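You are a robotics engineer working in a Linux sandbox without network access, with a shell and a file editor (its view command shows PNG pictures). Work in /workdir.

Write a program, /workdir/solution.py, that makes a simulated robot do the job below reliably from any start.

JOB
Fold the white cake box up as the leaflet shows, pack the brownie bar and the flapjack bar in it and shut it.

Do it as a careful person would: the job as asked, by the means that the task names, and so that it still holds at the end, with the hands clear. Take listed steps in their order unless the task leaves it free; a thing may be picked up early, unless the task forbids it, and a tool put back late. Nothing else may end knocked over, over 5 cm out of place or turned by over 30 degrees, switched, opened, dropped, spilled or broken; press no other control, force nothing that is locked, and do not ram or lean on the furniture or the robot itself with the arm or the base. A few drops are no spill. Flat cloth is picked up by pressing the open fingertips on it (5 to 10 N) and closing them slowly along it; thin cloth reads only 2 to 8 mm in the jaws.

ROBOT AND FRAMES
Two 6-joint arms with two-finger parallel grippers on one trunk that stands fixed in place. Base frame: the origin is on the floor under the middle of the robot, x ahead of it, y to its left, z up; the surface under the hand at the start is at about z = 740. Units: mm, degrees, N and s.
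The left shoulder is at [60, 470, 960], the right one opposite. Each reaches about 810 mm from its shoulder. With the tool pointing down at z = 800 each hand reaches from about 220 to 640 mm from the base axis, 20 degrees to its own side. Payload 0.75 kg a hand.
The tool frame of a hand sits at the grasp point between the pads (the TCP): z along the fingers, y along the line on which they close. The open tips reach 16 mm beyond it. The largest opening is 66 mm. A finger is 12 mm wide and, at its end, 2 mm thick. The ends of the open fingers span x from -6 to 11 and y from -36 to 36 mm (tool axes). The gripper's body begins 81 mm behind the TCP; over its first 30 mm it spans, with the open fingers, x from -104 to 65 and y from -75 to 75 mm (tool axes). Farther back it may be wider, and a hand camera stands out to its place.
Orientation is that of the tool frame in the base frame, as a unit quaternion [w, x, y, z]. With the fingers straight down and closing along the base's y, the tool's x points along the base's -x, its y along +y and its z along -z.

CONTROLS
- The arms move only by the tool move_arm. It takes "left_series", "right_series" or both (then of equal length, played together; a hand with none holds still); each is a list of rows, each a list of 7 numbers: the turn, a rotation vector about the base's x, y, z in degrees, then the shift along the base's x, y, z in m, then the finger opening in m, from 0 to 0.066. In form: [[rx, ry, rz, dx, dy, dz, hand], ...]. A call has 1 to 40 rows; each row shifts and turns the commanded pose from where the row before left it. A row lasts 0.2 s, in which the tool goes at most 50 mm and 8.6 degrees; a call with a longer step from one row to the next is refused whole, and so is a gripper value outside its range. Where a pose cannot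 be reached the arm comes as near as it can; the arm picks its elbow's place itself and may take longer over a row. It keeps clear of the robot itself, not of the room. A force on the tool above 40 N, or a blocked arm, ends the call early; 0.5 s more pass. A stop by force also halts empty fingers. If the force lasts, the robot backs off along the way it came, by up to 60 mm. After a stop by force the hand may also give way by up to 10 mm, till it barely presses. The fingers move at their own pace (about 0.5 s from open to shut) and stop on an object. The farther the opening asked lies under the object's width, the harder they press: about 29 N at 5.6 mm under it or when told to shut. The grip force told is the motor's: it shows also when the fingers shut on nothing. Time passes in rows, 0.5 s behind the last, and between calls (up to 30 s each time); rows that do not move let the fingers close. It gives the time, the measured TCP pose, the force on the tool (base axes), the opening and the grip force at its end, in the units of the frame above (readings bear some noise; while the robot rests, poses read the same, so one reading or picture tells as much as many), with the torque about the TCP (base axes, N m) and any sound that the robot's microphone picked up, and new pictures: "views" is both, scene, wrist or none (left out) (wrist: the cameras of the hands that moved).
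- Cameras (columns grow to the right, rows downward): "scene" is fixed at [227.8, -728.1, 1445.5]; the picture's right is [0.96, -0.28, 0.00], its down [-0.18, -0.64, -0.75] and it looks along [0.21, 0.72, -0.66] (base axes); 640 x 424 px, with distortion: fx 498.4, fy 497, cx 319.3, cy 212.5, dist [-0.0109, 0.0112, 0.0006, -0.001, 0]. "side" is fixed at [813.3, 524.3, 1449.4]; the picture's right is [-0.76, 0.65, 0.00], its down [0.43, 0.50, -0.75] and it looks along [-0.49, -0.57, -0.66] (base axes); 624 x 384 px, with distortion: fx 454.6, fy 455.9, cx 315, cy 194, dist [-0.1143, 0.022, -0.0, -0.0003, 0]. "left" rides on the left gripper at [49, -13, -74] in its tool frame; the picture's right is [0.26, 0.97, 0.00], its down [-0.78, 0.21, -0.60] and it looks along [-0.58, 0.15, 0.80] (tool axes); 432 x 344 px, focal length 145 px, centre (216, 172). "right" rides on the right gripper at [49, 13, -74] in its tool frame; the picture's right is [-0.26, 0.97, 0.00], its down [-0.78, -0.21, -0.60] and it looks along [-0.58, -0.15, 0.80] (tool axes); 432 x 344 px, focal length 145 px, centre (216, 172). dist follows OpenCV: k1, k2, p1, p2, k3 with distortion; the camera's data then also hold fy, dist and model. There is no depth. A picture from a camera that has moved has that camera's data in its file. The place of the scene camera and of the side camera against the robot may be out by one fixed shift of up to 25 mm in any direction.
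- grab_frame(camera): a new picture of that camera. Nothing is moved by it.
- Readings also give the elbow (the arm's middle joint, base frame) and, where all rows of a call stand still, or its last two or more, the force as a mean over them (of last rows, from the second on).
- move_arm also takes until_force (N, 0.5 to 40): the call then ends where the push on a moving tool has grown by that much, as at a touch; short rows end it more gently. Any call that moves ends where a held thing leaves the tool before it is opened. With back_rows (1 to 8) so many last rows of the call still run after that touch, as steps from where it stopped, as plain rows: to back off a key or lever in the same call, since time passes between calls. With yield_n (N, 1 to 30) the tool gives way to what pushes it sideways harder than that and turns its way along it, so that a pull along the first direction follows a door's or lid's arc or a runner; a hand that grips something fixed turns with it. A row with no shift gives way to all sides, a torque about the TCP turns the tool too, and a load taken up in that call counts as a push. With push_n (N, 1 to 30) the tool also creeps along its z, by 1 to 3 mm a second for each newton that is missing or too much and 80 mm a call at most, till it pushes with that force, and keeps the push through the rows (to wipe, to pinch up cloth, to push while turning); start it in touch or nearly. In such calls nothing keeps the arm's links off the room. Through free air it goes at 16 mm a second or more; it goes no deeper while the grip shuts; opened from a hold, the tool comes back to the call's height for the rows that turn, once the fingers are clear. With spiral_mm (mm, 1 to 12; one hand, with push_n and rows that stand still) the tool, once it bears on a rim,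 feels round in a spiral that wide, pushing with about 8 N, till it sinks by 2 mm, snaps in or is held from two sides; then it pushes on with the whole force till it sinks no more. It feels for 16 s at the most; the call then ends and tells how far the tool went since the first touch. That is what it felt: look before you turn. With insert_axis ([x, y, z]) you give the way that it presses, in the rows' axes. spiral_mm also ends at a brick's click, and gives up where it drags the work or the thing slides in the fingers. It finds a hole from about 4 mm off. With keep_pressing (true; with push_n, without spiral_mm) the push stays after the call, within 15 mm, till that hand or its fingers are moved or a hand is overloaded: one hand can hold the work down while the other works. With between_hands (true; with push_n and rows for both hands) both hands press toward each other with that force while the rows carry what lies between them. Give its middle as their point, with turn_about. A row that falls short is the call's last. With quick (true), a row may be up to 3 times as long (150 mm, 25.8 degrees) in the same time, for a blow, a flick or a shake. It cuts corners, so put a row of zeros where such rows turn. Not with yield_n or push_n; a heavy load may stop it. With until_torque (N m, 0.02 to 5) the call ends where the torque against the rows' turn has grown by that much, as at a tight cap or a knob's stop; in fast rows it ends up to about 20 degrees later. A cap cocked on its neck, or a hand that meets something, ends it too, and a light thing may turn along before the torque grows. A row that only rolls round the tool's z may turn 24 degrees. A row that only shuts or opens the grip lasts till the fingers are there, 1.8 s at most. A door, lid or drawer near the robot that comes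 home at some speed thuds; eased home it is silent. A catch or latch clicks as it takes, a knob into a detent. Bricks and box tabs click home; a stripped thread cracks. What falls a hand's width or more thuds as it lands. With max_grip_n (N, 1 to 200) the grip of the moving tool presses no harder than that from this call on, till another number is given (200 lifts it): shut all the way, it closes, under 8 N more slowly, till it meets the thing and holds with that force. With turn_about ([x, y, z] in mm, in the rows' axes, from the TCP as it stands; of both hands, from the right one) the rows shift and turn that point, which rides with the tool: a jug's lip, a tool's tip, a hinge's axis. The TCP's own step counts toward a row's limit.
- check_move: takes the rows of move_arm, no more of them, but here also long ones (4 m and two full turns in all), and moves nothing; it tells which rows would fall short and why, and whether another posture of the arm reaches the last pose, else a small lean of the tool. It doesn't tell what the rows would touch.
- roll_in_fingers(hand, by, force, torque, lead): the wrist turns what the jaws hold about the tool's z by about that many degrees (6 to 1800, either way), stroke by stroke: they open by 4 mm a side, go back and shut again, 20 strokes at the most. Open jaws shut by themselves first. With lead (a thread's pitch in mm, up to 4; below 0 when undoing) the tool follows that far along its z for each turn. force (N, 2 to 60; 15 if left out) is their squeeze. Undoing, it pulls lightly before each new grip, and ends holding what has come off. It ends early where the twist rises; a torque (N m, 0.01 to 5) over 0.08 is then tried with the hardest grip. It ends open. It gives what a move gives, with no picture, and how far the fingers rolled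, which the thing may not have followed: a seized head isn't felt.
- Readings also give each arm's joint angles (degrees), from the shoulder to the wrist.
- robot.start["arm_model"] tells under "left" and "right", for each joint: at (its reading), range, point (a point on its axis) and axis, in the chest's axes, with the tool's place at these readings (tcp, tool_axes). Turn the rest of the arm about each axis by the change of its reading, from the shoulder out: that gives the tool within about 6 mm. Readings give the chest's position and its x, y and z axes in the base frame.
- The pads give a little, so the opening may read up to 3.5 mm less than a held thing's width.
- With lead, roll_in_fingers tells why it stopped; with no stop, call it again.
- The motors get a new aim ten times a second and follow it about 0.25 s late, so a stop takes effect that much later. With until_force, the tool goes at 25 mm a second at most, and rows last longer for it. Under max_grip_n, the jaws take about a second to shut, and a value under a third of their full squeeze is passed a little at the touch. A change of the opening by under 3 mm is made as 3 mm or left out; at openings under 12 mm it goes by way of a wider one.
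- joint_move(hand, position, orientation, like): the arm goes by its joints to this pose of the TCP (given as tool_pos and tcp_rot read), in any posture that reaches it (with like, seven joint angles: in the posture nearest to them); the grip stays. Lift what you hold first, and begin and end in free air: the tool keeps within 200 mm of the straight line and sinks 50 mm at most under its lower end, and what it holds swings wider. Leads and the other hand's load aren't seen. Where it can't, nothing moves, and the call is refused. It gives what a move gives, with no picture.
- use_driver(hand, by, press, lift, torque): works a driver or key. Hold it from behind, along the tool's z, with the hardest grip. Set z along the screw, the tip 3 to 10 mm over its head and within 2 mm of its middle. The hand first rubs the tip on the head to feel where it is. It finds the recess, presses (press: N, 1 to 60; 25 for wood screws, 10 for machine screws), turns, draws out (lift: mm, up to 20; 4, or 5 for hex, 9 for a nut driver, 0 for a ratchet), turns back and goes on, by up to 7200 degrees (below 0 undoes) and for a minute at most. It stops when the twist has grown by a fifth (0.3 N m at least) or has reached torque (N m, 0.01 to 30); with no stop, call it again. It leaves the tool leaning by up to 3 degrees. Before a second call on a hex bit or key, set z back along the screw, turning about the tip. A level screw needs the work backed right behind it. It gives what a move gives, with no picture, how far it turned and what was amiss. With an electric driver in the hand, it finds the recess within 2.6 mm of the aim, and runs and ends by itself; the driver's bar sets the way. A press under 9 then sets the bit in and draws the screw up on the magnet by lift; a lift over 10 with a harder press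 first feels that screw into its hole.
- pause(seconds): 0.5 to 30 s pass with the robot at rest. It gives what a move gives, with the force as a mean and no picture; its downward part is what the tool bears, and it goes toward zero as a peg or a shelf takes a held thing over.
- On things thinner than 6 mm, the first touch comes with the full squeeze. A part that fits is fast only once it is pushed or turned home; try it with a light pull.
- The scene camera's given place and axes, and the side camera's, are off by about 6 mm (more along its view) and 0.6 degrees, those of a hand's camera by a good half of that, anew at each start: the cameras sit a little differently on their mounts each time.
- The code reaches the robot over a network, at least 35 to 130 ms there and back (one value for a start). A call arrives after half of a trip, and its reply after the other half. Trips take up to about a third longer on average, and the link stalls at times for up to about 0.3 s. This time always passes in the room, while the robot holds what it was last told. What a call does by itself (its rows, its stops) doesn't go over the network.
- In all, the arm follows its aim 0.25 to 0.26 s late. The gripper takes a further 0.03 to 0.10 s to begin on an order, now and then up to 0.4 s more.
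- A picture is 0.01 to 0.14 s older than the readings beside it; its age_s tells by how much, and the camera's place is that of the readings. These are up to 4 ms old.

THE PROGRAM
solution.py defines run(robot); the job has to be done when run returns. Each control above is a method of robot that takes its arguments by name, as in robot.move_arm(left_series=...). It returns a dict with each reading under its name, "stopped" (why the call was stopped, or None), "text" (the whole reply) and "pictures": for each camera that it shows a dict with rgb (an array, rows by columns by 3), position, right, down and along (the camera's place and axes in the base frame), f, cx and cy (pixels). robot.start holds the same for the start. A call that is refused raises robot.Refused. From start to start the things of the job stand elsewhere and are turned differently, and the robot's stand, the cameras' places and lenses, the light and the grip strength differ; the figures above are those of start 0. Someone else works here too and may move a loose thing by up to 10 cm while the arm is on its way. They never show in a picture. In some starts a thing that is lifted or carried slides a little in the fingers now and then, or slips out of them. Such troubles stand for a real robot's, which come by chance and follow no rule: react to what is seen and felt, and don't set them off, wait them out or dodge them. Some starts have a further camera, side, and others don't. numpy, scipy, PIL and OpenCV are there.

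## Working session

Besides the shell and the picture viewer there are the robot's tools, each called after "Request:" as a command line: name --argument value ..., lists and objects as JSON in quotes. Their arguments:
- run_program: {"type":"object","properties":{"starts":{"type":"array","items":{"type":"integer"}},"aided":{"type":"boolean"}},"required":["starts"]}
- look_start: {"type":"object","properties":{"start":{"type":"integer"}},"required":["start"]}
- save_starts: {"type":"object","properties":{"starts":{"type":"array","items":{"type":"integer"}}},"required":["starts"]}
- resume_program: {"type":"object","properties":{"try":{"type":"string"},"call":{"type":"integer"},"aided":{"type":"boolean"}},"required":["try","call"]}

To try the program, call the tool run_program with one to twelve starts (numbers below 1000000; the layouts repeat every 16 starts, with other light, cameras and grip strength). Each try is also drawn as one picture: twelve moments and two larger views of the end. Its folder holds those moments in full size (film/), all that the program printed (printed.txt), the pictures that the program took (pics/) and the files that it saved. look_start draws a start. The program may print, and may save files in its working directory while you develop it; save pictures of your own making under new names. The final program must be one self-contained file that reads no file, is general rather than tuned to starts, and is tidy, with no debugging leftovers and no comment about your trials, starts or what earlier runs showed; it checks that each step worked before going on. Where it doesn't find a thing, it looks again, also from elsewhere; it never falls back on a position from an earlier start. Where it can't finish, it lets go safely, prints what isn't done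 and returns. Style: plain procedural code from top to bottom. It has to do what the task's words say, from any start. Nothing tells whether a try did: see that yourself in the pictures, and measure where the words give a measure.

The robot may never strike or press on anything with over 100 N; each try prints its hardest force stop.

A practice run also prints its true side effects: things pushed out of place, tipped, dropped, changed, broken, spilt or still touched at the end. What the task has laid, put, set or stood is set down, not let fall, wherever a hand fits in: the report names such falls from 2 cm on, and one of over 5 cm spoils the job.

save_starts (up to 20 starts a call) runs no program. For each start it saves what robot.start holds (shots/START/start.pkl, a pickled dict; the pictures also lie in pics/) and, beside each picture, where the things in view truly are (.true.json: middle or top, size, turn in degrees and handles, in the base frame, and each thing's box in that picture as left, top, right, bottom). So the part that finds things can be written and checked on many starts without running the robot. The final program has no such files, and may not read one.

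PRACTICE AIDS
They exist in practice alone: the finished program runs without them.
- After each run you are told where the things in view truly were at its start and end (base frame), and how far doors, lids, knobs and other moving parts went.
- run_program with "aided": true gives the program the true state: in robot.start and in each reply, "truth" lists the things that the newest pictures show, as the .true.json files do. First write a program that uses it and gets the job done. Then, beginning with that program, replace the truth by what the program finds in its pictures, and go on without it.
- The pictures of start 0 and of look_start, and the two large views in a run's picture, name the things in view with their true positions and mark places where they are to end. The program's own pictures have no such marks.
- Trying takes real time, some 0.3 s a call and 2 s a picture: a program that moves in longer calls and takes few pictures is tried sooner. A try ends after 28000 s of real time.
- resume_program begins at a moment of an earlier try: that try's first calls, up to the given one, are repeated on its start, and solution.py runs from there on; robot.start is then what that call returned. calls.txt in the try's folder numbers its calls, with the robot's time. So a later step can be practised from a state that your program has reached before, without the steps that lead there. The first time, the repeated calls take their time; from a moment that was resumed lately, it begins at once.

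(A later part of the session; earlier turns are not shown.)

View /workdir/v/a.png

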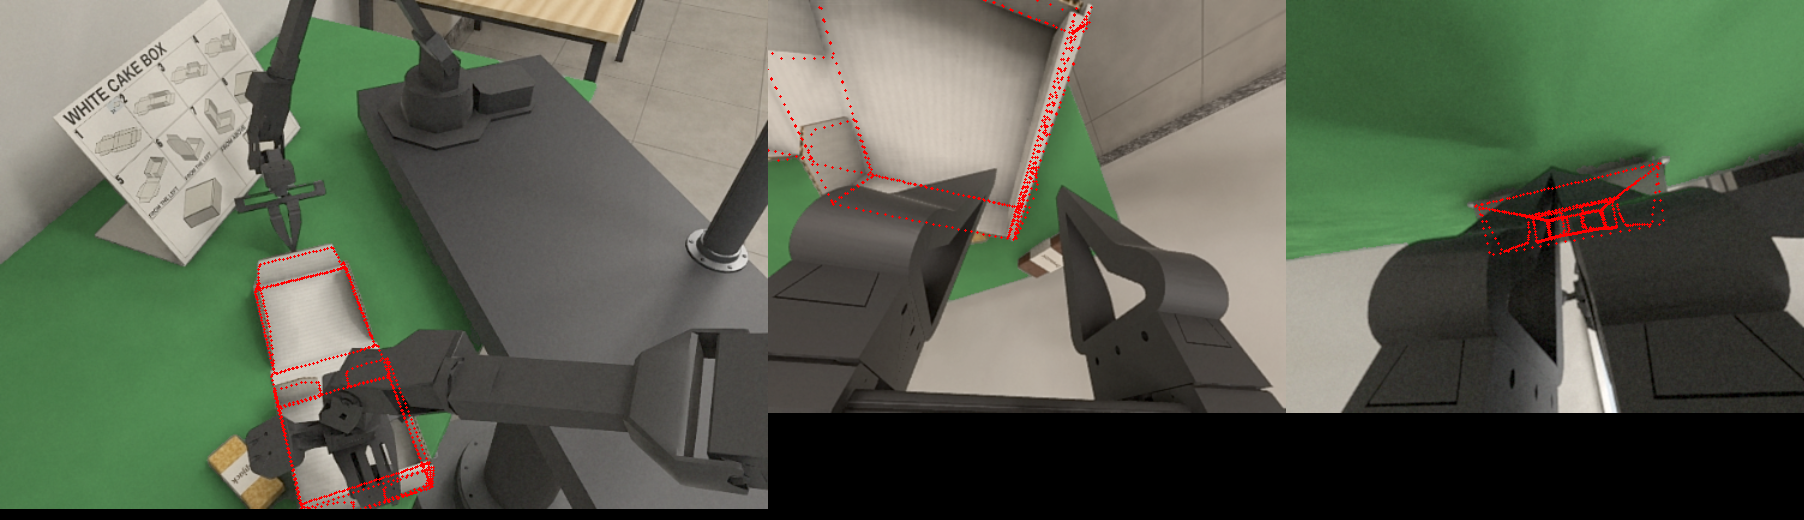

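```bash
cd /workdir && ls && wc -l src/* && cat b2.sh && cat src/1core.py
```

```text
CAL.pkl
__pycache__
b.sh
b2.sh
ba.py
cal.py
calfix.py
core.py
d.sh
d1.py
d2.py
d3.py
dev.py
dev2.py
dr.py
dry.py
exp
fit0.py
fits.pkl
geo.py
half.npy
job1.py
job2.py
job2_old.py
job3.py
job3_old.py
job3_pre.py
job4.py
job5.py
kin.py
lay.py
lay2.py
leaf.py
lg.py
lg2.py
lib0.py
mk.sh
mont.py
off.py
out.sh
pickposes.py
pics
plot.py
poses.pkl
rect.py
runs
s2.sh
shots
solution.py
src
st.py
start0
sum.sh
t1.py
t10.py
t11.py
t2.py
t3.py
t5.py
t6.py
t7.py
t8.py
t9.py
tips.py
tipsdev.py
top.py
trk.py
trk2.py
trk3.py
trk4.py
v
vis.py
vis_old.py
  314 src/1core.py
  350 src/2vis.py
  282 src/3bars.py
  395 src/4fold.py
   58 src/5run.py
 1399 total
#!/bin/bash
# b2.sh [exp]: build the final program, or the program with the harness and an experiment
cd /workdir; cat src/*.py > solution.py
if [ -n "$1" ]; then n=$(wc -l < solution.py); { echo "HARNESS = $n"; cat dev2.py; echo "$1"; } >> solution.py; fi
python3 -m py_compile solution.py; python3 -m pyflakes solution.py 2>/dev/null | head
"""Fold the white cake box, pack the brownie bar and the flapjack bar in it, and shut it."""

import itertools

import numpy as np
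import cv2
from scipy.ndimage import map_coordinates
from scipy.optimize import least_squares
from scipy.spatial.transform import Rotation

# ---------------------------------------------------------------- geometry

HANDS = ("left", "right")
TABLE = 740.0
TIP = np.array([3.5, 0.0, 16.0])            # middle of the shut fingers' edge, tool frame
JOINTS = [0, 1, 3, 4, 5, 6]                 # the readings list a fixed joint too
STIFFNESS = np.array([200.0, 260, 230, 70, 150, 70])    # N m per radian at each joint
state = {}


class Failed(Exception):
    """A step could not be carried through."""


def unit(v):
    v = np.asarray(v, float)
    return v / np.linalg.norm(v)


def turn(rotvec):
    return cv2.Rodrigues(np.asarray(rotvec, float))[0]


def rotvec(R):
    return Rotation.from_matrix(R).as_rotvec()


def frame(z, y):
    """Tool axes with the fingers along z, closing as nearly along y as can be."""
    z = unit(z)
    y = unit(y - z * np.dot(y, z))
    return np.column_stack([np.cross(y, z), y, z])


def read_pose(reply, hand):
    w, x, y, z = reply[hand + "_tcp_rot"]
    return np.array(reply[hand + "_tool_pos"], float), Rotation.from_quat([x, y, z, w]).as_matrix()


# ---------------------------------------------------------------- arm model

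def forward(arm, q):
    """TCP, tool axes, joint points and joint axes at the joint angles q."""
    R, t, points, axes = np.eye(3), np.zeros(3), np.empty((6, 3)), np.empty((6, 3))
    for i in range(6):
        points[i], axes[i] = R @ arm["point"][i] + t, R @ arm["axis"][i]
        R = R @ turn(arm["axis"][i] * (q[i] - arm["at"][i]))
        t = points[i] - R @ arm["point"][i]
    return R @ arm["tcp"] + t, R @ arm["axes"], points, axes


def inverse(arm, p, R, q):
    """Joint angles near q for a pose, and the distance that is left."""
    q = q.copy()
    for _ in range(40):
        p0, R0, points, axes = forward(arm, q)
        error = np.concatenate([p - p0, 200 * cv2.Rodrigues(R @ R0.T)[0].ravel()])
        if np.abs(error).max() < 0.01:
            break
        J = np.vstack([np.cross(axes, p0 - points).T, 200 * axes.T])
        step = np.linalg.solve(J.T @ J + np.eye(6), J.T @ error)
        q = np.clip(q + step * min(1, 0.4 / (np.abs(step).max() + 1e-12)), *arm["range"].T)
    return q, np.linalg.norm(error)


def gravity(arm, q):
    """Rough torque of the arm's own weight at each joint, N m."""
    p, R, points, axes = forward(arm, q)
    masses = ((1, 0.8, 0.3 * points[1] + 0.7 * points[2]), (2, 0.32, (points[2] + points[3]) / 2),
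              (3, 0.41, 0.3 * points[3] + 0.7 * points[4]), (4, 0.12, (points[4] + points[5]) / 2),
              (5, 0.6, p + R @ [-20, 0, -105]))
    torque = np.zeros(6)
    for last, mass, at in masses:
        lever = at - points[:last + 1]
        torque[:last + 1] += 0.00981 * mass * (axes[:last + 1, 1] * lever[:, 0] - axes[:last + 1, 0] * lever[:, 1])
    return torque


def true_pose(arm, q, cal=None):
    """Where the TCP really is at the joint readings q.  cal: joint zeros, tilt and shift of the foot, camera mount."""
    cal = arm["cal"] if cal is None else cal
    p, R = forward(arm, q + np.radians(cal[:6]))[:2]
    tilt, foot = turn(np.radians(cal[6:9])), arm["point"][1]
    return foot + tilt @ (p - foot) + cal[9:12], tilt @ R


def joints_for(arm, p, R, q):
    """Joint readings at which the TCP really has this pose."""
    cal = arm["cal"]
    tilt, foot, zero = turn(np.radians(cal[6:9])), arm["point"][1], np.radians(cal[:6])
    q, left = inverse(arm, foot + tilt.T @ (p - foot - cal[9:12]), tilt.T @ R, q + zero)
    return q - zero, left


def take_readings(reply):
    state["clicks"] += str(reply.get("heard")).count("click")
    for hand in HANDS:
        arm = state[hand]
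        if hand + "_tool_pos" in reply:
            q = np.radians(np.array(reply[hand + "_joint angles"])[JOINTS])
            p, R = read_pose(reply, hand)
            for _ in range(2):
                p0, R0, points, axes = forward(arm, q)
                J = np.vstack([np.cross(axes, p0 - points).T, 80 * axes.T])
                q = q + np.linalg.solve(J.T @ J + 1500 * np.eye(6), J.T @ np.r_[p - p0, 80 * rotvec(R @ R0.T)])
            arm["q"], arm["width"] = q, reply[hand + "_width"]
    return reply


def set_up(robot):
    state.clear()
    state.update(robot=robot, folds={}, clicks=0, attempt=0, firmness=1.0)
    start = robot.start
    chest = np.array([0, 0, round(start["chest position"][2])])
    for hand in HANDS:
        model = start["arm_model"][hand]
        state[hand] = {
            "at": np.radians(np.array(model["at"])[JOINTS]),
            "range": np.radians(np.array(model["range"])[JOINTS]),
            "point": np.array(model["point"])[JOINTS] + chest,
            "axis": np.array([unit(a) for a in np.array(model["axis"])[JOINTS]]),
            "tcp": np.array(model["tcp"]) + chest,
            "axes": Rotation.from_matrix(np.array(model["tool_axes"]).T).as_matrix(),
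            "cal": np.zeros(18),
            "lead": np.zeros((2, 6)),
            "push": np.zeros(3),
            "astray": False,
            "opening": float(start[hand + "_width"])}
    take_readings(start)
    for hand in HANDS:
        arm = state[hand]
        arm["aim"] = arm["q"] + dead_band(arm, arm["q"]).mean(0)
        arm["goal"] = true_pose(arm, arm["q"])


# ---------------------------------------------------------------- motion

def dead_band(arm, q):
    """How far the command has to lead each joint to move it down (row 0) and up (row 1)."""
    torque = gravity(arm, q)
    sag = -torque * [0, 0.21, 0.12, 0.5, 0.1, 0]
    friction = np.array([0.18, 0.45 + 0.1 * abs(torque[1]), 0.55, 0.2, 0.27, 0.25])
    return np.radians([sag - friction, sag + friction]) + arm["lead"]


def interpolate(hand, way, step, degrees):
    """Short steps from the hand's last goal through waypoints (position, axes, opening[, force of the fingertips])."""
    arm = state[hand]
    (p0, R0), w0, f0, poses = arm["goal"], arm["opening"], arm["push"], []
    for p, R, w, *force in way:
        p, R, w = p0 if p is None else np.asarray(p, float), R0 if R is None else R, w0 if w is None else w
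        f = np.asarray(force[0], float) if force else np.zeros(3)
        rv = rotvec(R @ R0.T)
        a, b = p0 + R0 @ TIP, p + R @ TIP
        n = int(max(np.linalg.norm(b - a) / step, np.degrees(np.linalg.norm(rv)) / degrees, np.linalg.norm(f - f0) / 8)) + 1
        for t in np.arange(1, n + 1) / n:
            Rt = turn(rv * t) @ R0
            poses.append((a + t * (b - a) - Rt @ TIP, Rt, w, f0 + t * (f - f0)))
        p0, R0, w0, f0 = p, R, w, f
    return poses


def force_lead(arm, q, force):
    """How far the command has to lead each joint for the fingertips to push with this force."""
    p, R, points, axes = forward(arm, q)
    return np.cross(axes, p + R @ TIP - points) @ force * state["firmness"] / 1000 / STIFFNESS


def rows_for(hand, poses):
    """move_arm rows that lead the joints through the poses, with their friction fed forward."""
    arm = state[hand]
    q, at, aim, rows = arm["q"], arm["q"].copy(), arm["aim"].copy(), []
    p0, R0 = forward(arm, aim)[:2]
    way, push = np.zeros(6), arm["push"]
    for p, R, w, force in poses:
        q, left = joints_for(arm, p, R, q)
        if left > 3:
            raise Failed("the %s hand can't reach %s" % (hand, np.round(p)))
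        band = dead_band(arm, q) + force_lead(arm, q, force)
        moved = np.abs(q - at) > np.radians([0.04, 0.05, 0.08, 0.15, 0.1, 0.2])
        urged = np.where(moved, q - at, force_lead(arm, q, force - push))
        driven = np.abs(urged) > 0.0006
        way = np.where(driven, np.sign(urged), way)
        at, push = np.where(moved, q, at), force
        aim = np.where(driven, q + np.where(way > 0, band[1], band[0]), np.clip(aim, at + band[0], at + band[1]))
        p1, R1 = forward(arm, aim)[:2]
        rv = np.degrees(rotvec(R1 @ R0.T))
        n = int(max(np.linalg.norm(p1 - p0) / 48, np.linalg.norm(rv) / 8.4)) + 1
        rows += [[*(rv / n).tolist(), *((p1 - p0) / n / 1000).tolist(), min(66.0, max(0.0, float(w))) / 1000]] * n
        p0, R0 = p1, R1
    return rows, {"aim": aim, "wanted": q, "way": way, "goal": poses[-1][:2], "opening": poses[-1][2],
                  "push": poses[-1][3]}


def send(series, **options):
    """Play rows.  A stop leaves both arms' commands where the arms are; what follows it presses less firmly."""
    reply = take_readings(state["robot"].move_arm(**{hand + "_series": rows for hand, rows in series.items()}, **options))
    if reply["stopped"]:
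        for arm in (state[hand] for hand in HANDS):
            arm.update(aim=arm["q"].copy(), goal=true_pose(arm, arm["q"]), push=np.zeros(3), astray=True,
                       lead=arm["lead"] - arm["lead"].mean(0))
        state["firmness"] = max(0.5, state["firmness"] - 0.15)
        raise Failed(reply["stopped"])
    return reply


def move(left=None, right=None, step=25.0, degrees=6.0, free=True, views=None, **options):
    """Move the hands through their waypoints; in free air the friction estimate learns from the result."""
    series, plans = {}, {}
    for hand, way in (("left", left), ("right", right)):
        if way is not None:
            way = [way] if isinstance(way, tuple) else way
            series[hand], plans[hand] = rows_for(hand, interpolate(hand, way, step, degrees))
    count = max(len(rows) for rows in series.values()) + 1
    for rows in series.values():
        rows += [[0.0] * 6 + [rows[-1][6]]] * (count - len(rows))
    for first in range(0, count, 40):
        if views and first + 40 >= count:
            options["views"] = views
        reply = send({hand: rows[first:first + 40] for hand, rows in series.items()}, **options)
    for hand, plan in plans.items():
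        arm = state[hand]
        arm.update(plan)
        if free and arm["astray"]:
            arm["aim"], arm["astray"] = arm["aim"] + arm["q"] - plan["wanted"], False
        elif free:
            miss = np.clip(plan["wanted"] - arm["q"], -0.03, 0.03)
            arm["lead"] += miss * np.where(plan["way"] == [[-1], [1]], 0.8, 0.4) * (plan["way"] != 0)
    return reply


def bear(hand, force):
    """Let the fingertips, where they now touch, push with this force."""
    arm = state[hand]
    lead = force_lead(arm, arm["q"], force)
    band = dead_band(arm, arm["q"])
    aim = arm["q"] + lead + band.mean(0) + np.clip(lead / 0.003, -1, 1) * (band[1] - band[0]) / 2
    (p0, R0), (p1, R1) = forward(arm, arm["aim"])[:2], forward(arm, aim)[:2]
    row = [*(np.degrees(rotvec(R1 @ R0.T)) / 4).tolist(), *((p1 - p0) / 4000).tolist(), float(arm["opening"]) / 1000]
    send({hand: [row] * 4})
    arm["aim"], arm["goal"], arm["push"] = aim, true_pose(arm, arm["q"]), np.asarray(force, float)


def grip(hand, opening, force=200):
    """Set the opening and the limit of the squeeze; returns the width reached."""
    state[hand]["opening"] = opening
    return send({hand: [[0.0] * 6 + [opening / 1000]] * 2}, max_grip_n=force)[hand + "_width"]


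def dwell(seconds=7.0):
    """Wait; a crease that is kept bent meanwhile sets."""
    take_readings(state["robot"].pause(seconds=seconds))


def tip_of(hand):
    p, R = true_pose(state[hand], state[hand]["q"])
    return p + R @ TIP


def miss_of(hand):
    p, R = state[hand]["goal"]
    return tip_of(hand) - (p + R @ TIP)


def settle(*hands, within=1.2, tries=4):
    """Repeat the last goal till the fingertips are on it."""
    for _ in range(tries):
        off = [hand for hand in hands if np.linalg.norm(miss_of(hand)) > within]
        if not off:
            break
        move(**{hand: (None, None, None) for hand in off})


def posture(hand, pose):
    """Joint angles for a pose with the wrist bent the usual way, or None if it is out of reach."""
    arm = state[hand]
    for roll in (0.0, 2.0, -2.0):
        q, left = joints_for(arm, *pose[:2], np.array([0.9, 0.4, 1.3, 0.0, 1.0, roll]))
        if left < 0.5 and q[4] > 0.15 and q[2] > 0.3 and abs(q[3]) < 2.4 and abs(q[5]) < 2.95:
            return q
    return None


def swing(hand, pose, start=None):
    """Waypoints that take the arm to a pose by its joints."""
    arm = state[hand]
    q0 = joints_for(arm, *(start or arm["goal"])[:2], arm["q"])[0]
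    q1 = posture(hand, pose)
    if q1 is None:
        raise Failed("the %s hand can't reach %s" % (hand, np.round(pose[0])))
    count = int(np.abs(q1 - q0).max() / 0.1) + 1
    return [(*true_pose(arm, q0 + (q1 - q0) * (i + 1) / count), pose[2]) for i in range(count)]


def raised(pose, height):
    """The pose with its fingertips at least this high over the table."""
    p, R = pose[:2]
    return p + [0, 0, max(0.0, TABLE + height - (p + R @ TIP)[2])], R, pose[2] if len(pose) > 2 else None


def travel(hand, pose, height=110.0, **options):
    """Go up to a safe height, across, and down to the pose."""
    up = raised(state[hand]["goal"], height)
    return move(**{hand: [up] + swing(hand, raised(pose, height), up) + [pose]}, step=35, degrees=8, **options)
```

```bash
cd /workdir && cat src/2vis.py
```

```text
# ---------------------------------------------------------------- the blank

# Box frame: origin under the middle of the floor, Y toward the front wall, X across, Z up.
CARD = 3.0
BASE = (0.0, 0.0, 0.0)                      # the pose (x, y, yaw) whose frame is the base's, lifted to the table
BAR = np.array([46.0, 100.0, 18.0])
BAR_OUTLINE = np.array([(-23, -50, 0), (23, -50, 0), (23, 50, 0), (-23, 50, 0)], float)
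BAR_END = np.array([(-23, 19), (23, 19), (23, 50), (-23, 50)], float)


def panels():
    """Each panel of the flat blank: its parent, the direction away from its hinge, and its corners from the hinge round."""
    def whole(*half):
        return list(half) + [(-x, y) for x, y in half[::-1]]

    table = {"floor": (None, (0, 0), whole((81.5, -86.7), (81.5, 86.7))),
             "front": ("floor", (0, 1), whole((83.3, 86.7), (83.3, 139.7))),
             "top": ("front", (0, 1), whole((83.3, 139.7), (83.3, 146.3))),
             "inner": ("top", (0, 1), whole((79.2, 146.3), (76.1, 198.8), (62, 198.8), (62, 201.7), (28, 201.7), (28, 198.8))),
             "back": ("floor", (0, -1), whole((81.8, -86.7), (81.8, -139.7))),
             "lid": ("back", (0, -1), whole((77.1, -139.7), (77.1, -303))),
             "flap": ("lid", (0, -1), whole((72.7, -303), (60.7, -347.9)))}
    ear = np.array([(83, 83.2), (83, 143.6), (123, 143.6), (133.1, 123.5), (133.1, 83.2)])
    wing = np.array([(77.1, -145.5), (91.7, -150.7), (106.6, -166.6), (122.4, -195.2), (122.4, -278.9), (77.1, -296.6)])
    for side in (-1, 1):
        table["side", side] = "floor", (side, 0), np.array([(81.5, -84), (135, -84), (135, 84), (81.5, 84)]) * [side, 1]
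        table["wing", side] = "lid", (side, 0), wing * [side, 1]
        for end in (-1, 1):
            table["ear", side, end] = ("side", side), (0, end), ear * [side, end]
    return {name: (parent, np.array([*outward, 0.0]), np.c_[corners, np.full(len(corners), CARD / 2)])
            for name, (parent, outward, corners) in table.items()}


def border(corners, spacing=6.0):
    """Points round a panel, with the border's direction at each."""
    points, along = [], []
    for a, b in zip(corners, np.roll(corners, -1, 0)):
        length = np.linalg.norm(b - a)
        if length > 10:
            for t in np.linspace(2.5 / length, 1 - 2.5 / length, max(2, int(length / spacing))):
                points.append(a + t * (b - a))
                along.append((b - a) / length)
    return np.array(points), np.array(along)


PANELS = panels()
BORDERS = {name: border(corners) for name, (_, _, corners) in PANELS.items()}


def place_of(pose):
    """Origin and axes of something that lies on the table at (x, y, yaw in degrees)."""
    return np.array([pose[0], pose[1], TABLE]), turn([0, 0, np.radians(pose[2])])


def to_base(pose, points):
    origin, axes = place_of(pose)
    return origin + np.asarray(points, float) @ axes.T


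def from_base(pose, points):
    origin, axes = place_of(pose)
    return (points - origin) @ axes


def folded(pose, folds):
    """Origin and axes that take each panel from the flat blank to its place, with the creases at these angles."""
    places = {"floor": place_of(pose)}
    for name, (parent, outward, corners) in PANELS.items():
        if parent:
            origin, axes = places[parent]
            bent = axes @ turn(np.array([outward[1], -outward[0], 0]) * np.radians(folds.get(name, 0)))
            places[name] = origin + (axes - bent) @ corners[0], bent
    return places


# ---------------------------------------------------------------- cameras

def views_in(reply):
    """The pictures of a reply, each with its camera's data and its pixels sorted by colour."""
    views = []
    for name, picture in (reply.get("pictures") or {}).items():
        view = {key: picture[key] for key in ("f", "fy", "cx", "cy", "dist") if key in picture}
        place = np.array(picture["position"], float)
        axes = Rotation.from_matrix(np.column_stack([picture["right"], picture["down"], picture["along"]])).as_matrix()
        if name in HANDS:
            arm = state[name]
            p, R = forward(arm, arm["q"])[:2]
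            place, axes = arm.setdefault("mount", (R.T @ (place - p), R.T @ axes))
            view["q"] = arm["q"].copy()
        else:
            state.setdefault(name, {"cal": np.zeros(6)})
        rgb = np.asarray(picture["rgb"], np.float32)
        soft = cv2.GaussianBlur(rgb, (0, 0), 1.2)
        light = soft.mean(2)
        bright = light > np.percentile(light, 92)
        tint = np.log((soft[..., 1] + 4) / (soft[..., 0] + 4))
        tint -= np.percentile(tint[bright], 30)
        blue = np.log((soft[..., 2] + 4) / (soft[..., 1] + 4))
        blue -= np.median(blue[bright & (np.abs(tint) < 0.05)])
        view.update(name=name, place=place, axes=axes, rgb=rgb, red=cv2.GaussianBlur(rgb[..., 0], (0, 0), 0.6),
                    table=(tint > 0.14) & (light > 25),
                    card=(np.abs(tint) < 0.08) & (light > 0.55 * np.percentile(light, 95)),
                    pale=(np.abs(tint) < 0.08) & (light > 0.36 * np.percentile(light, 95)),
                    brownie=(tint < -0.15) & (blue > -0.3) & (light > 20), flapjack=(tint < -0.06) & (blue < -0.4))
        views.append(view)
    return views


def camera_pose(view, cal=None):
    cal = state[view["name"]]["cal"] if cal is None else cal
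    p, R = true_pose(state[view["name"]], view["q"], cal) if "q" in view else (np.zeros(3), np.eye(3))
    return p + R @ (view["place"] + cal[-6:-3]), R @ turn(np.radians(cal[-3:])) @ view["axes"]


def project(view, points, pose=None):
    """Pixel (column, row) of each point; far outside the picture for points behind the camera."""
    place, axes = pose or camera_pose(view)
    local = (points - place) @ axes
    x, y = (local[..., :2] / np.maximum(local[..., 2:], 1e-3)).T
    if "dist" in view:
        k1, k2, p1, p2, k3 = view["dist"]
        r = np.minimum(x * x + y * y, 1.5)
        gain = 1 + k1 * r + k2 * r ** 2 + k3 * r ** 3
        x, y = x * gain + 2 * p1 * x * y + p2 * (r + 2 * x * x), y * gain + p1 * (r + 2 * y * y) + 2 * p2 * x * y
    return np.array([view["f"] * x + view["cx"], view.get("fy", view["f"]) * y + view["cy"]]).T - 0.5


def sample(image, pixels, order=1):
    pixels = pixels.clip(-9, 3000)
    return map_coordinates(image, [pixels[..., 1], pixels[..., 0]], output=np.float32, order=order, cval=0)


def table_grid(middle, reach, cell):
    """Points on the table round (x, y), rows along x and columns along y."""
    x, y = np.meshgrid(*(np.arange(m - r, m + r, cell) for m, r in zip(middle, reach)), indexing="ij")
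    return np.dstack([x, y, np.full(x.shape, TABLE)])


def best_match(seen, grid, shapes, margin, yaws):
    """Score and pose (x, y, yaw) at which `seen` is highest inside the shapes and lowest round them."""
    cell = grid[1, 0, 0] - grid[0, 0, 0]
    reach = int((np.linalg.norm(np.vstack(shapes), axis=1).max() + margin) / cell) + 1
    seen = np.pad(seen.astype(np.float32), reach)
    disc = cv2.getStructuringElement(cv2.MORPH_ELLIPSE, (2 * int(margin / cell) + 1,) * 2)
    best = (-np.inf, None)
    for yaw in yaws:
        inside = np.zeros((2 * reach + 1, 2 * reach + 1), np.uint8)
        for shape in shapes:
            corners = shape @ place_of((0, 0, yaw))[1][:2, :2].T / cell + reach
            cv2.fillPoly(inside, [np.round(corners[:, ::-1] * 16).astype(np.int32)], 1, shift=4)
        around = cv2.dilate(inside, disc) - inside
        score = cv2.matchTemplate(seen, (inside / inside.sum() - around / around.sum()).astype(np.float32), cv2.TM_CCORR)
        spot = np.unravel_index(score.argmax(), score.shape)
        if score[spot] > best[0]:
            best = (score[spot], np.array([*grid[spot][:2], yaw]))
    return best


def search_bar(views, name, near=None, floor=0.0):
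    """Score (1 at best) and pose of a bar's two coloured ends; its length lies along the pose's Y."""
    def match(grid, yaws):
        seen, count = 0.0, 0.0
        for view in views:
            low, high = (project(view, grid + [0, 0, floor + height]) for height in (1, BAR[2] - 1))
            colour = np.minimum(sample(view[name], low), sample(view[name], high))
            other = np.maximum(*(sample(view["table"] | view["card"], pixels) for pixels in (low, high)))
            weight = view["f"] / np.linalg.norm(grid - camera_pose(view)[0], axis=2)
            seen, count = seen + colour * weight, count + np.maximum(colour, other) * weight
        return best_match(seen / (count + 0.05), grid, [BAR_END, -BAR_END], 10, yaws)

    rough = match(table_grid(*((near[:2], (150, 150)) if near is not None else ((450, 0), (330, 560))), 4.0), range(0, 180, 10))[1]
    return match(table_grid(rough[:2], (75, 75), 1.0), rough[2] + np.arange(-10, 10.1, 1.0))


# ---------------------------------------------------------------- finding and measuring the box

def search_blank(views):
    """Score and rough pose of the flat blank: where its outline has card inside and table outside."""
    grid = table_grid((450, -100), (410, 700), 5.0)
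    seen = sum(sample(view["card"] * 1.0 - view["table"], project(view, grid), 0) for view in views)
    return best_match(np.clip(seen, -1.5, 1.5), grid, [corners[:, :2] for _, _, corners in PANELS.values()], 25, range(-80, 81, 4))


def silhouette(view, places, camera):
    """The pixels that the box covers."""
    mask = np.zeros(view["red"].shape, np.uint8)
    for name, (origin, axes) in places.items():
        corners = PANELS[name][2]
        ring = np.linspace(corners, np.roll(corners, -1, 0), 8, axis=1).reshape(-1, 3) @ axes.T + origin
        pixels = project(view, ring, camera).clip(-4000, 4000)
        cv2.fillPoly(mask, [np.round(pixels * 16).astype(np.int32)], 1, shift=4)
    return cv2.morphologyEx(mask, cv2.MORPH_CLOSE, np.ones((3, 3), np.uint8))


def find_edges(view, places, reach):
    """The points of the panels' outline that show as card against table within `reach` pixels, and where they show."""
    camera, edges = camera_pose(view), []
    covered = silhouette(view, places, camera)
    steps = np.arange(-reach - 4, reach + 4.01, 0.5)
    for name in PANELS:
        (origin, axes), (flat, along) = places[name], BORDERS[name]
        flat = flat + [0, 0, np.sign((camera[0] - origin) @ axes[:, 2] - CARD / 2)]
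        pixels = project(view, origin + flat @ axes.T, camera)
        normal = (project(view, origin + (flat + along) @ axes.T, camera) - pixels)[:, ::-1] * [-1, 1]
        normal /= np.linalg.norm(normal, axis=1)[:, None] + 1e-9
        normal *= (sample(covered, pixels - 3.5 * normal, 0) - sample(covered, pixels + 3.5 * normal, 0))[:, None]
        line = pixels[:, None] + steps[None, :, None] * normal[:, None]
        red = sample(view["red"], line)
        drop = (red[:, 7:-9] - red[:, 9:-7]) * sample(view["table"], line[:, 16:], 0) * sample(view["card"], line[:, :-16], 0)
        k = drop.argmax(1).clip(1, drop.shape[1] - 2)
        a, b, c = (drop[np.arange(len(k)), k + i] for i in (-1, 0, 1))
        found = (b > 8) & (a > 0) & (c > 0) & (b >= a) & (b >= c)
        offset = steps[k + 8] + 0.5 * np.clip(0.5 * (a - c) / np.minimum(a - 2 * b + c, -1e-6), -1, 1)
        edges.append((name, flat[found], (pixels + offset[:, None] * normal)[found], normal[found]))
    return edges


def edge_errors(view, edges, places, cal):
    points = np.vstack([places[name][0] + flat @ places[name][1].T for name, flat, _, _ in edges])
    seen, normal = (np.vstack([edge[i] for edge in edges]) for i in (2, 3))
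    return ((project(view, points, camera_pose(view, cal)) - seen) * normal).sum(1)


ARM_DOUBT = np.array([0.5, 0.5, 0.5, 2.5, 2.5, 2.5, 0.4, 0.4, 0.4, 5, 5, 3, 4, 4, 4, 0.7, 0.7, 0.7])
CAMERA_DOUBT = np.array([15, 15, 15, 0.7, 0.7, 0.7])


def fit_box(views, reaches, creases=(), calibrate=False):
    """Fit the box's pose and the angles of some creases, and if asked the errors of arms and cameras, to the pictures.

    Returns how many edge points of each picture agree with the fit."""
    def places_at(x):
        return folded(x[:3], {**state["folds"], **dict(zip(creases, x[3:]))})

    cameras = sorted({view["name"] for view in views}) if calibrate else []
    shape = 3 + len(creases)
    sizes = np.cumsum([shape] + [len(state[camera]["cal"]) for camera in cameras])
    slots = {camera: np.arange(sizes[i], sizes[i + 1]) for i, camera in enumerate(cameras)}
    x = np.concatenate([state["box"], [state["folds"].get(name, 0) for name in creases]] + [state[camera]["cal"] for camera in cameras])
    prior = np.concatenate([x[:shape], np.zeros(len(x) - shape)])
    doubt = np.concatenate([[30, 30, 10], [3] * len(creases)] + [ARM_DOUBT if camera in HANDS else CAMERA_DOUBT for camera in cameras])
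    for reach in reaches:
        scale = max(0.5, reach / 6)
        found = [find_edges(view, places_at(x), reach) for view in views]
        for _ in range(3):
            H, g, agreeing = np.diag(1.0 / doubt ** 2), (x - prior) / doubt ** 2, []
            trials = [places_at(y) for y in x[:shape] + 0.01 * np.eye(shape + 1, shape, -1)]
            for view, edges in zip(views, found):
                cal, slot = (x[slots[view["name"]]], slots[view["name"]]) if calibrate else (None, np.arange(0))
                errors = np.array([edge_errors(view, edges, places, cal) for places in trials]
                                  + [edge_errors(view, edges, trials[0], cal + step) for step in 0.01 * np.eye(len(slot))])
                e, J, slot = errors[0], (errors[1:] - errors[0]).T / 0.01, np.r_[0:shape, slot]
                weight = 1 / (1 + (e / scale) ** 2) / max(1.0, scale) ** 2
                H[np.ix_(slot, slot)] += J.T @ (J * weight[:, None])
                g[slot] += J.T @ (e * weight)
                agreeing.append(int((np.abs(e) < 1.5).sum()))
            x = x - np.linalg.solve(H, g)
        state["box"] = x[:3]
        state["folds"].update(zip(creases, x[3:shape]))
        for camera in cameras:
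            state[camera]["cal"] = x[slots[camera]]
    return np.array(agreeing)


def cover_of(views, poses):
    """For each pose of the box, as it is folded now, the shares of it that fall on card and on bare table."""
    points = []
    for name, (origin, axes) in folded(BASE, state["folds"]).items():
        rim = BORDERS[name][0][::3]
        inward = PANELS[name][2].mean(0) - rim
        points.append(origin + (rim + 6 * inward / np.linalg.norm(inward, axis=1)[:, None]) @ axes.T)
    points = np.vstack(points)
    placed = np.array([points @ place_of(pose)[1].T + [*pose[:2], 0] for pose in poses])
    pixels = [project(view, placed) for view in views]
    return [np.mean([sample(view[kind], spots, 0).mean(1) for view, spots in zip(views, pixels)], 0) for kind in ("pale", "table")]


def search_box(views):
    """The pose, within a good hand's width of the last, at which the box covers the most card and the least table."""
    pose = state["box"]
    for steps in ((20, 20, 6), (4, 4, 1.2)):
        poses = pose + np.array(list(itertools.product(range(-7, 8), repeat=3))) * steps
        card, table = cover_of(views, poses)
        pose = poses[np.argmax(card - 5 * table)]
    return pose


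def read_creases(views, creases):
    """Set a chain of creases to the angles at which their panels cover the most card and the least bare table."""
    moving = {creases[0]}
    for panel, (parent, _, _) in PANELS.items():
        if parent in moving:
            moving.add(panel)
    options = list(itertools.product(*(range(0, 121, 30 if name in ("top", "inner") else 6) for name in creases)))
    trials = [folded(state["box"], {**state["folds"], **dict(zip(creases, angles))}) for angles in options]
    scores = -3.0 * np.abs(np.array(options) - [state["folds"].get(name, 0) for name in creases]).sum(1)
    for view in views:
        camera = camera_pose(view)
        still = silhouette(view, {panel: trials[0][panel] for panel in PANELS if panel not in moving}, camera)
        evidence = (view["pale"] * over_table(view, camera) - view["table"] * 1.0) * (1 - cv2.dilate(still, np.ones((5, 5))))
        origin, axes = trials[0][creases[0]]
        pixel = np.linalg.norm(origin + axes @ PANELS[creases[0]][2].mean(0) - camera[0]) / view["f"]
        scores += [pixel ** 2 * (evidence * silhouette(view, {panel: places[panel] for panel in moving}, camera)).sum()
                   for places in trials]
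    state["folds"].update(zip(creases, options[scores.argmax()]))


def read_ear(view, name):
    """The angle at which an ear's top edge lies along a thin brown line, as the card's cut edges show; 0 if none does."""
    rgb = cv2.GaussianBlur(view["rgb"], (0, 0), 0.7)
    rgb /= np.median(rgb[view["card"]], 0) if view["card"].any() else 255
    brown = cv2.morphologyEx(np.maximum(rgb[..., 0] - rgb[..., 2], 0), cv2.MORPH_TOPHAT, np.ones((9, 9)))
    near = np.exp(-(cv2.distanceTransform((brown < 0.06).astype(np.uint8), cv2.DIST_L2, 3) / 3) ** 2)
    corners = PANELS[name][2]
    edge = np.vstack([np.linspace(corners[4], corners[3], 9)[2:], np.linspace(corners[3], corners[2], 5)[1:]])
    best = (0.45, 0)
    for angle in range(-45, 121, 5):
        origin, axes = folded(state["box"], {**state["folds"], name: angle})[name]
        for shift in itertools.product(range(-6, 7, 2), range(-6, 7, 2), [0]):
            best = max(best, (sample(near, project(view, origin + shift + edge @ axes.T)).mean(), angle))
    return best[1]


# ---------------------------------------------------------------- the table

TABLE_GRID = table_grid((450, -50), (400, 750), 5.0)


def map_table(views, covered):
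    """Keep how far each point is from the nearest one that isn't bare table; the covered outlines count as bare."""
    votes = sum(sample(view["table"] * 1.0 - view["pale"], project(view, TABLE_GRID), 0) for view in views)
    bare = (votes > 0).astype(np.uint8)
    for outline in covered:
        corners = np.round((outline[:, :2] - TABLE_GRID[0, 0, :2])[:, ::-1] / 5).astype(np.int32)
        cv2.polylines(cv2.fillPoly(bare, [corners], 1), [corners], True, 1, 5)
    bare = cv2.morphologyEx(cv2.morphologyEx(bare, cv2.MORPH_CLOSE, np.ones((5, 5))), cv2.MORPH_OPEN, np.ones((5, 5)))
    state["room"] = 5 * (cv2.distanceTransform(bare, cv2.DIST_L2, 5) - cv2.distanceTransform(1 - bare, cv2.DIST_L2, 5))


def room_at(points):
    """Distance from these points to the end of the bare table, below zero beyond it."""
    return sample(state["room"], (points[..., :2] - TABLE_GRID[0, 0, :2])[..., ::-1] / 5)


def over_table(view, camera):
    """The pixels that would show bare table if the box were gone."""
    rows, columns = np.indices(view["red"].shape)
    rays = np.dstack([columns - view["cx"], rows - view["cy"], np.full(rows.shape, view["f"])]) @ camera[1].T
    return 1.0 * (room_at(camera[0] + rays * (TABLE - camera[0][2]) / np.minimum(rays[..., 2:], -1e-3)) > 15)
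```

```bash
cd /workdir && cat src/3bars.py
```

```text
# ---------------------------------------------------------------- poses and looks

DOWN, ALONG_X, ALONG_Y = np.array([0, 0, -1.0]), np.array([1.0, 0, 0]), np.array([0, 1.0, 0])
BARS = ("brownie", "flapjack")
# Fingertips, finger direction and closing direction of the right hand's calibration poses.
SURVEY = [((330, -180, 90), (0.2, 0.8, -1), (0, 1, 0)), ((420, -220, 130), (-0.5, 0.7, -1), (1, 0, 0)),
          ((400, -80, 100), (0, 0, -1), (1, 0, 0)), ((330, 20, 90), (0.4, -0.2, -1), (1, 1, 0)),
          ((370, -160, 100), (-0.5, -0.5, -1), (-1, 0, 0)), ((420, -80, 160), (-0.5, 0.7, -1), (-1, -1, 0)),
          ((380, 20, 160), (0.6, 0.4, -1), (-1, -1, 0)), ((350, -190, 160), (0.6, -0.6, -1), (-1, -1, 0))]
# For each part of the work: the place of the box at which the arms reach best, the span of y in which they still
# reach, and the points of the box frame that need bare table under them (the card's corners, the hands' low parts).
FRONT_END = [(-135, 144), (135, 144), (-79, 202), (79, 202)]
LID_END = [(-135, -144), (-122, -279), (122, -279), (-61, -348), (61, -348)]
WORK = {"sides": ((390, -100), (-140, -70), FRONT_END + LID_END + [(170, -55), (175, -222), (165, -305)]),
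        "front": ((390, -20), (-40, 20), FRONT_END + LID_END + [(175, 222)]),
        "lid": ((390, 100), (60, 120), LID_END + [(-84, 88), (84, 88), (160, -268), (0, -480)])}


def at(tip, z, y, opening=0.0, finger=0, on=None):
    """A waypoint with the fingertips (or the one on this side of the jaws) at a point of the box frame."""
    origin, axes = place_of(state["box"] if on is None else on)
    R = axes @ frame(z, np.asarray(y, float))
    return origin + axes @ tip - R @ (TIP + [0, finger * opening / 2, 0]), R, opening


def mirrored(hand, tip, z, y):
    """A pose given for the right hand, as it is for this hand."""
    flip = np.array([1, 1 if hand == "right" else -1, 1])
    return flip * tip, flip * z, flip * y * flip[1]


def drawn_back(hand):
    """Waypoints that draw the fingers back the way they point."""
    p, R = state[hand]["goal"]
    return [(p + [0, 0, 8], R, None), (p + [0, 0, 30] - 60 * R[:, 2], R, None)]


def let_go(hand):
    """If the fingertips press on something, take the push off them and draw them back."""
    if state[hand]["push"].any():
        bear(hand, np.zeros(3))
        move(**{hand: drawn_back(hand)}, step=12)


def rest(*hands, **options):
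    """Take hands up and aside, where their cameras overlook the table."""
    ways = {}
    for hand in hands:
        let_go(hand)
        up = raised(state[hand]["goal"], 130)
        ways[hand] = [up] + swing(hand, at(*mirrored(hand, (330, -300, 230), (0, 0.15, -1), ALONG_Y), 66, on=BASE), up)
    return move(**ways, step=35, degrees=8, **options)


def look():
    return [view for camera in ("scene", *HANDS) for view in views_in(take_readings(state["robot"].grab_frame(camera=camera)))]


def calibrate(poses):
    """Find the flat blank, the errors of the arms and cameras from pictures of it, and the bare table round it."""
    overview, views = views_in(rest(*HANDS, views="both")), []
    for hand in HANDS:
        for pose in poses:
            way = swing(hand, at(*mirrored(hand, *pose), 66, on=(0, -30, 0)))
            views += views_in(move(**{hand: way}, step=35, degrees=8, views="wrist"))
        overview += views_in(rest(hand, views="wrist"))
    state["box"] = search_blank(overview + views)[1]
    fit_box(overview, (20, 14, 9, 5), calibrate=True)
    agreeing = fit_box(overview + views, (20, 14, 9, 5, 3, 3), calibrate=True)
    for hand in HANDS:
        state[hand]["goal"] = true_pose(state[hand], state[hand]["q"])
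    bars = [search_bar(overview, name) for name in BARS]
    map_table(overview + views, [to_base(state["box"], corners) for _, _, corners in PANELS.values()]
              + [to_base(pose, BAR_OUTLINE) for score, pose in bars if score > 0.3])
    return np.sum(agreeing < 25) <= len(agreeing) // 5


def choose_places():
    """Settle where the box is to lie for each part of the work."""
    for part, (best, (low, high), points) in WORK.items():
        places = np.array(list(itertools.product(range(best[0], best[0] + 16, 5), range(low, high + 1, 5))))
        lacking = np.maximum(10 - room_at(places[:, None] + np.array(points)), 0)
        state[part] = np.array([*places[np.argmin((lacking ** 2).sum(1) + 0.1 * ((places - best) ** 2).sum(1))], 0.0])
    return True


def locate_box(*creases):
    """Look where the box lies and how a chain of creases stands; returns the first one's angle.

    If the box isn't where it was, it is searched for with the hands out of the way, and the step has to begin anew."""
    def measure(views):
        if creases:
            read_creases(views, creases)
        fit_box(views, (14, 8, 4, 3), creases)

    views = look()
    measure(views)
    if share_of(views, "table", [state["box"]])[0] > 0.1:
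        rest(*HANDS)
        views = look()
        state["box"] = search_box(views)
        measure(views)
        raise Failed("the box isn't where it was")
    return state["folds"][creases[0]] if creases else None


def lies_at(pose, within, degrees):
    return np.all(np.abs(state["box"] - pose) < [within, within, degrees])


# ---------------------------------------------------------------- the bars

BAR_GRIP = 4.0      # N, well under what dents cake


def overlook(point):
    """A picture from the left hand, as nearly over this point as it reaches with ease."""
    shoulder = state["left"]["point"][1][:2]
    tip = shoulder + (point[:2] - shoulder) * min(0.95, 560 / np.linalg.norm(point[:2] - shoulder))
    return views_in(travel("left", at((*tip, 130), (0.1, -0.15, -1), ALONG_Y, 66, on=BASE), 130, views="wrist"))


def find_bar(name, views):
    """Pose of a bar, from these pictures if they show it clearly, or else from over the likely places."""
    score, pose = search_bar(views, name)
    for point in (pose, state["box"], (350, 300), (550, 250), (500, 0)):
        if score > 0.55:
            break
        score, pose = max((score, pose), search_bar(overlook(np.array(point)), name), key=lambda match: match[0])
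    if score < 0.4:
        raise Failed("the %s bar isn't seen" % name)
    return pose


def over_bar(pose, height, lean, opening=66):
    """Waypoint of a hand across a bar, with a lean across and along it."""
    return at((0, 0, height), (lean[0], -lean[1], -1), ALONG_X, opening, on=pose)


def plan_carry(pose, goals):
    """The hand, the way round and the lean with which a bar and one of the goals are reached."""
    for hand, across, along in itertools.product(HANDS, (0, 0.12, -0.12), (0, 0.3, 0.55, 0.85)):
        def rolls(places):
            found = [(place, [posture(hand, over_bar(place, height, (across, along))) for height in (5, 75)])
                     for place in places]
            return [(abs(q[0][5] - 0.5), place) for place, q in found if all(a is not None and a[2] > 0.4 for a in q)]

        ends = [rolls([place + [0, 0, half] for place in places for half in (0, 180)]) for places in ([pose], goals)]
        if all(ends):
            return (hand, *(min(end, key=lambda option: option[0])[1] for end in ends), (across, along))
    return None


def holds_bar(hand):
    return 34 < state[hand]["width"] < 50


def set_down(hand, goal, lean, height, floor):
    """Carry the bar in the fingers to a pose at this height, and lower it onto what lies there."""
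    up = raised(state[hand]["goal"], height)
    move(**{hand: [up] + [raised(step, height) for step in swing(hand, over_bar(goal, height, lean, 0), up)]}, step=20)
    settle(hand, within=2)
    if not holds_bar(hand):
        raise Failed("a bar slipped out of the fingers")
    move(**{hand: over_bar(goal, 4 + floor, lean, 0)}, step=6, free=False)


def carry_bar(name, pose, goals, floor=0.0, height=15.0):
    """Pick a bar up lightly and set it down at a goal.  Nothing is done if it isn't found under the hand."""
    for _ in range(4):
        plan = plan_carry(pose, goals)
        if plan is None:
            raise Failed("the %s bar is out of reach" % name)
        hand, pose, goal, lean = plan
        hover = over_bar(pose, 36, lean)
        if np.linalg.norm(hover[0] - state[hand]["goal"][0]) > 40:
            rest(HANDS[hand == "left"])
            travel(hand, hover, 90)
        score, seen = search_bar(views_in(move(**{hand: swing(hand, hover)}, views="wrist")), name, pose)
        if score < 0.4:
            return
        seen[2] = pose[2] + (seen[2] - pose[2] + 90) % 180 - 90
        shift, pose = np.abs(seen - pose), seen
        if shift.max() < 8:
            break
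    else:
        return
    move(**{hand: over_bar(pose, 28, lean)})
    settle(hand, within=2)
    move(**{hand: over_bar(pose, 5, lean)}, step=8)
    grip(hand, 0, BAR_GRIP)
    if holds_bar(hand):
        try:
            set_down(hand, goal, lean, height, floor)
        except Failed:
            if holds_bar(hand):
                set_down(hand, pose, lean, height, 0)
            raise
    grip(hand, 55 if floor else 66)
    move(**{hand: raised(state[hand]["goal"], 80)}, step=12)


def hindrance(poses, other, margin):
    """For each pose of a bar, how far it reaches into the work's room, toward the other bar or off the bare table."""
    corners = np.array([to_base(pose, BAR_OUTLINE) for pose in poses])
    depth = 0
    for box, across, ahead in ((state["box"], 160, 225), (state["front"], 190, 285)):
        local = from_base(box, corners)
        depth = np.maximum(depth, np.minimum(across - np.abs(local[..., 0]), ahead - local[..., 1]).max(1) + margin)
    if not margin:
        return depth
    crowding = np.maximum(115 - np.linalg.norm(poses[:, :2] - other[:2], axis=1), 0)
    return depth + 3 * crowding + 3 * np.maximum(15 - room_at(corners).min(1), 0)


def clear_bars():
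    """Put the bars that lie where the box is worked on aside, as far as they are within reach."""
    spots = np.array(list(itertools.product(range(280, 641, 15), range(60, 401, 15), (90, 60, 120, 30, 150))), float)
    spots = spots[np.abs(np.linalg.norm(spots[:, :2] - state["left"]["point"][1][:2], axis=1) - 450) < 170]
    for _ in range(6):
        views = views_in(rest(*HANDS, views="both"))
        bars = {name: find_bar(name, views) for name in BARS}
        for name, other in (BARS, BARS[::-1]):
            costs = hindrance(spots, bars[other], 12)
            best = np.argsort(costs + np.linalg.norm((spots - [450, 320, 90]) * [0.03, 0.03, 0.02], axis=1))[:3]
            if hindrance([bars[name]], bars[other], 0)[0] > costs[best].max() and plan_carry(bars[name], spots[best]):
                carry_bar(name, bars[name], spots[best])
                break
        else:
            break
    rest(*HANDS)


# ---------------------------------------------------------------- sliding the flat blank

def slide(goal, spots):
    """Press the shut fingers on spots of the card and slide it to a pose."""
    leans = {"left": (0.3, -0.6, -1), "right": (0, 0.1, -1)}

    def fingers(pose, height, force=(0, 0, 0)):
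        return {hand: (*at((*to_base(pose, (*spot, 0))[:2], height), leans[hand], ALONG_Y, on=BASE), force)
                for hand, spot in spots.items()}

    start = state["box"].copy()
    for hand, pose in fingers(start, 30).items():
        travel(hand, pose)
    locate_box()
    start = state["box"].copy()
    move(**fingers(start, 12), step=8)
    move(**fingers(start, 2), step=5, free=False)
    # A short way is lost in the joints' give, so it is made longer by a detour.
    middle = (start + goal) / 2 + [0, 25 * (np.linalg.norm((goal - start)[:2]) < 40), 0]
    path = [fingers(start, 2, 14 * DOWN)]
    for a, b in ((start, middle), (middle, goal)):
        count = int(np.abs((b - a) / [12, 12, 3]).max()) + 2
        path += [fingers(pose, 2, 6 * unit([*(b - a)[:2], 0]) + 14 * DOWN) for pose in np.linspace(a, b, count)[1:]]
    move(**{hand: [poses[hand] for poses in path + [fingers(goal, 3), fingers(goal, 12)]] for hand in spots}, free=False)
    move(**fingers(goal, 70), step=15)


def find_blank():
    """Search for the flat blank with the hands out of the way."""
    rest(*HANDS)
    state["box"] = search_blank(look())[1]
    locate_box()


def bring_blank():
    """Slide the flat blank to its first work place, with the bars out of its way."""
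    find_blank()
    clear_bars()
    if not lies_at(state["sides"], 10, 3):
        beyond = np.linalg.norm((to_base(state["box"], (0, 160, 0)) - state["left"]["point"][1])[:2]) - 660
        if beyond > 0:
            slide(state["box"] + [*unit((state["sides"] - state["box"])[:2]) * (beyond + 30), 0], {"right": (0, 0)})
        else:
            rear = [y for y in (-285, -240, -200, -160) if to_base(state["box"], (0, y, 0))[0] > 285] + [-110]
            slide(state["sides"], {"left": (0, 160), "right": (0, rear[0])})
        find_blank()
    return lies_at(state["sides"], 10 + state["attempt"], 3 + 0.4 * state["attempt"])
```

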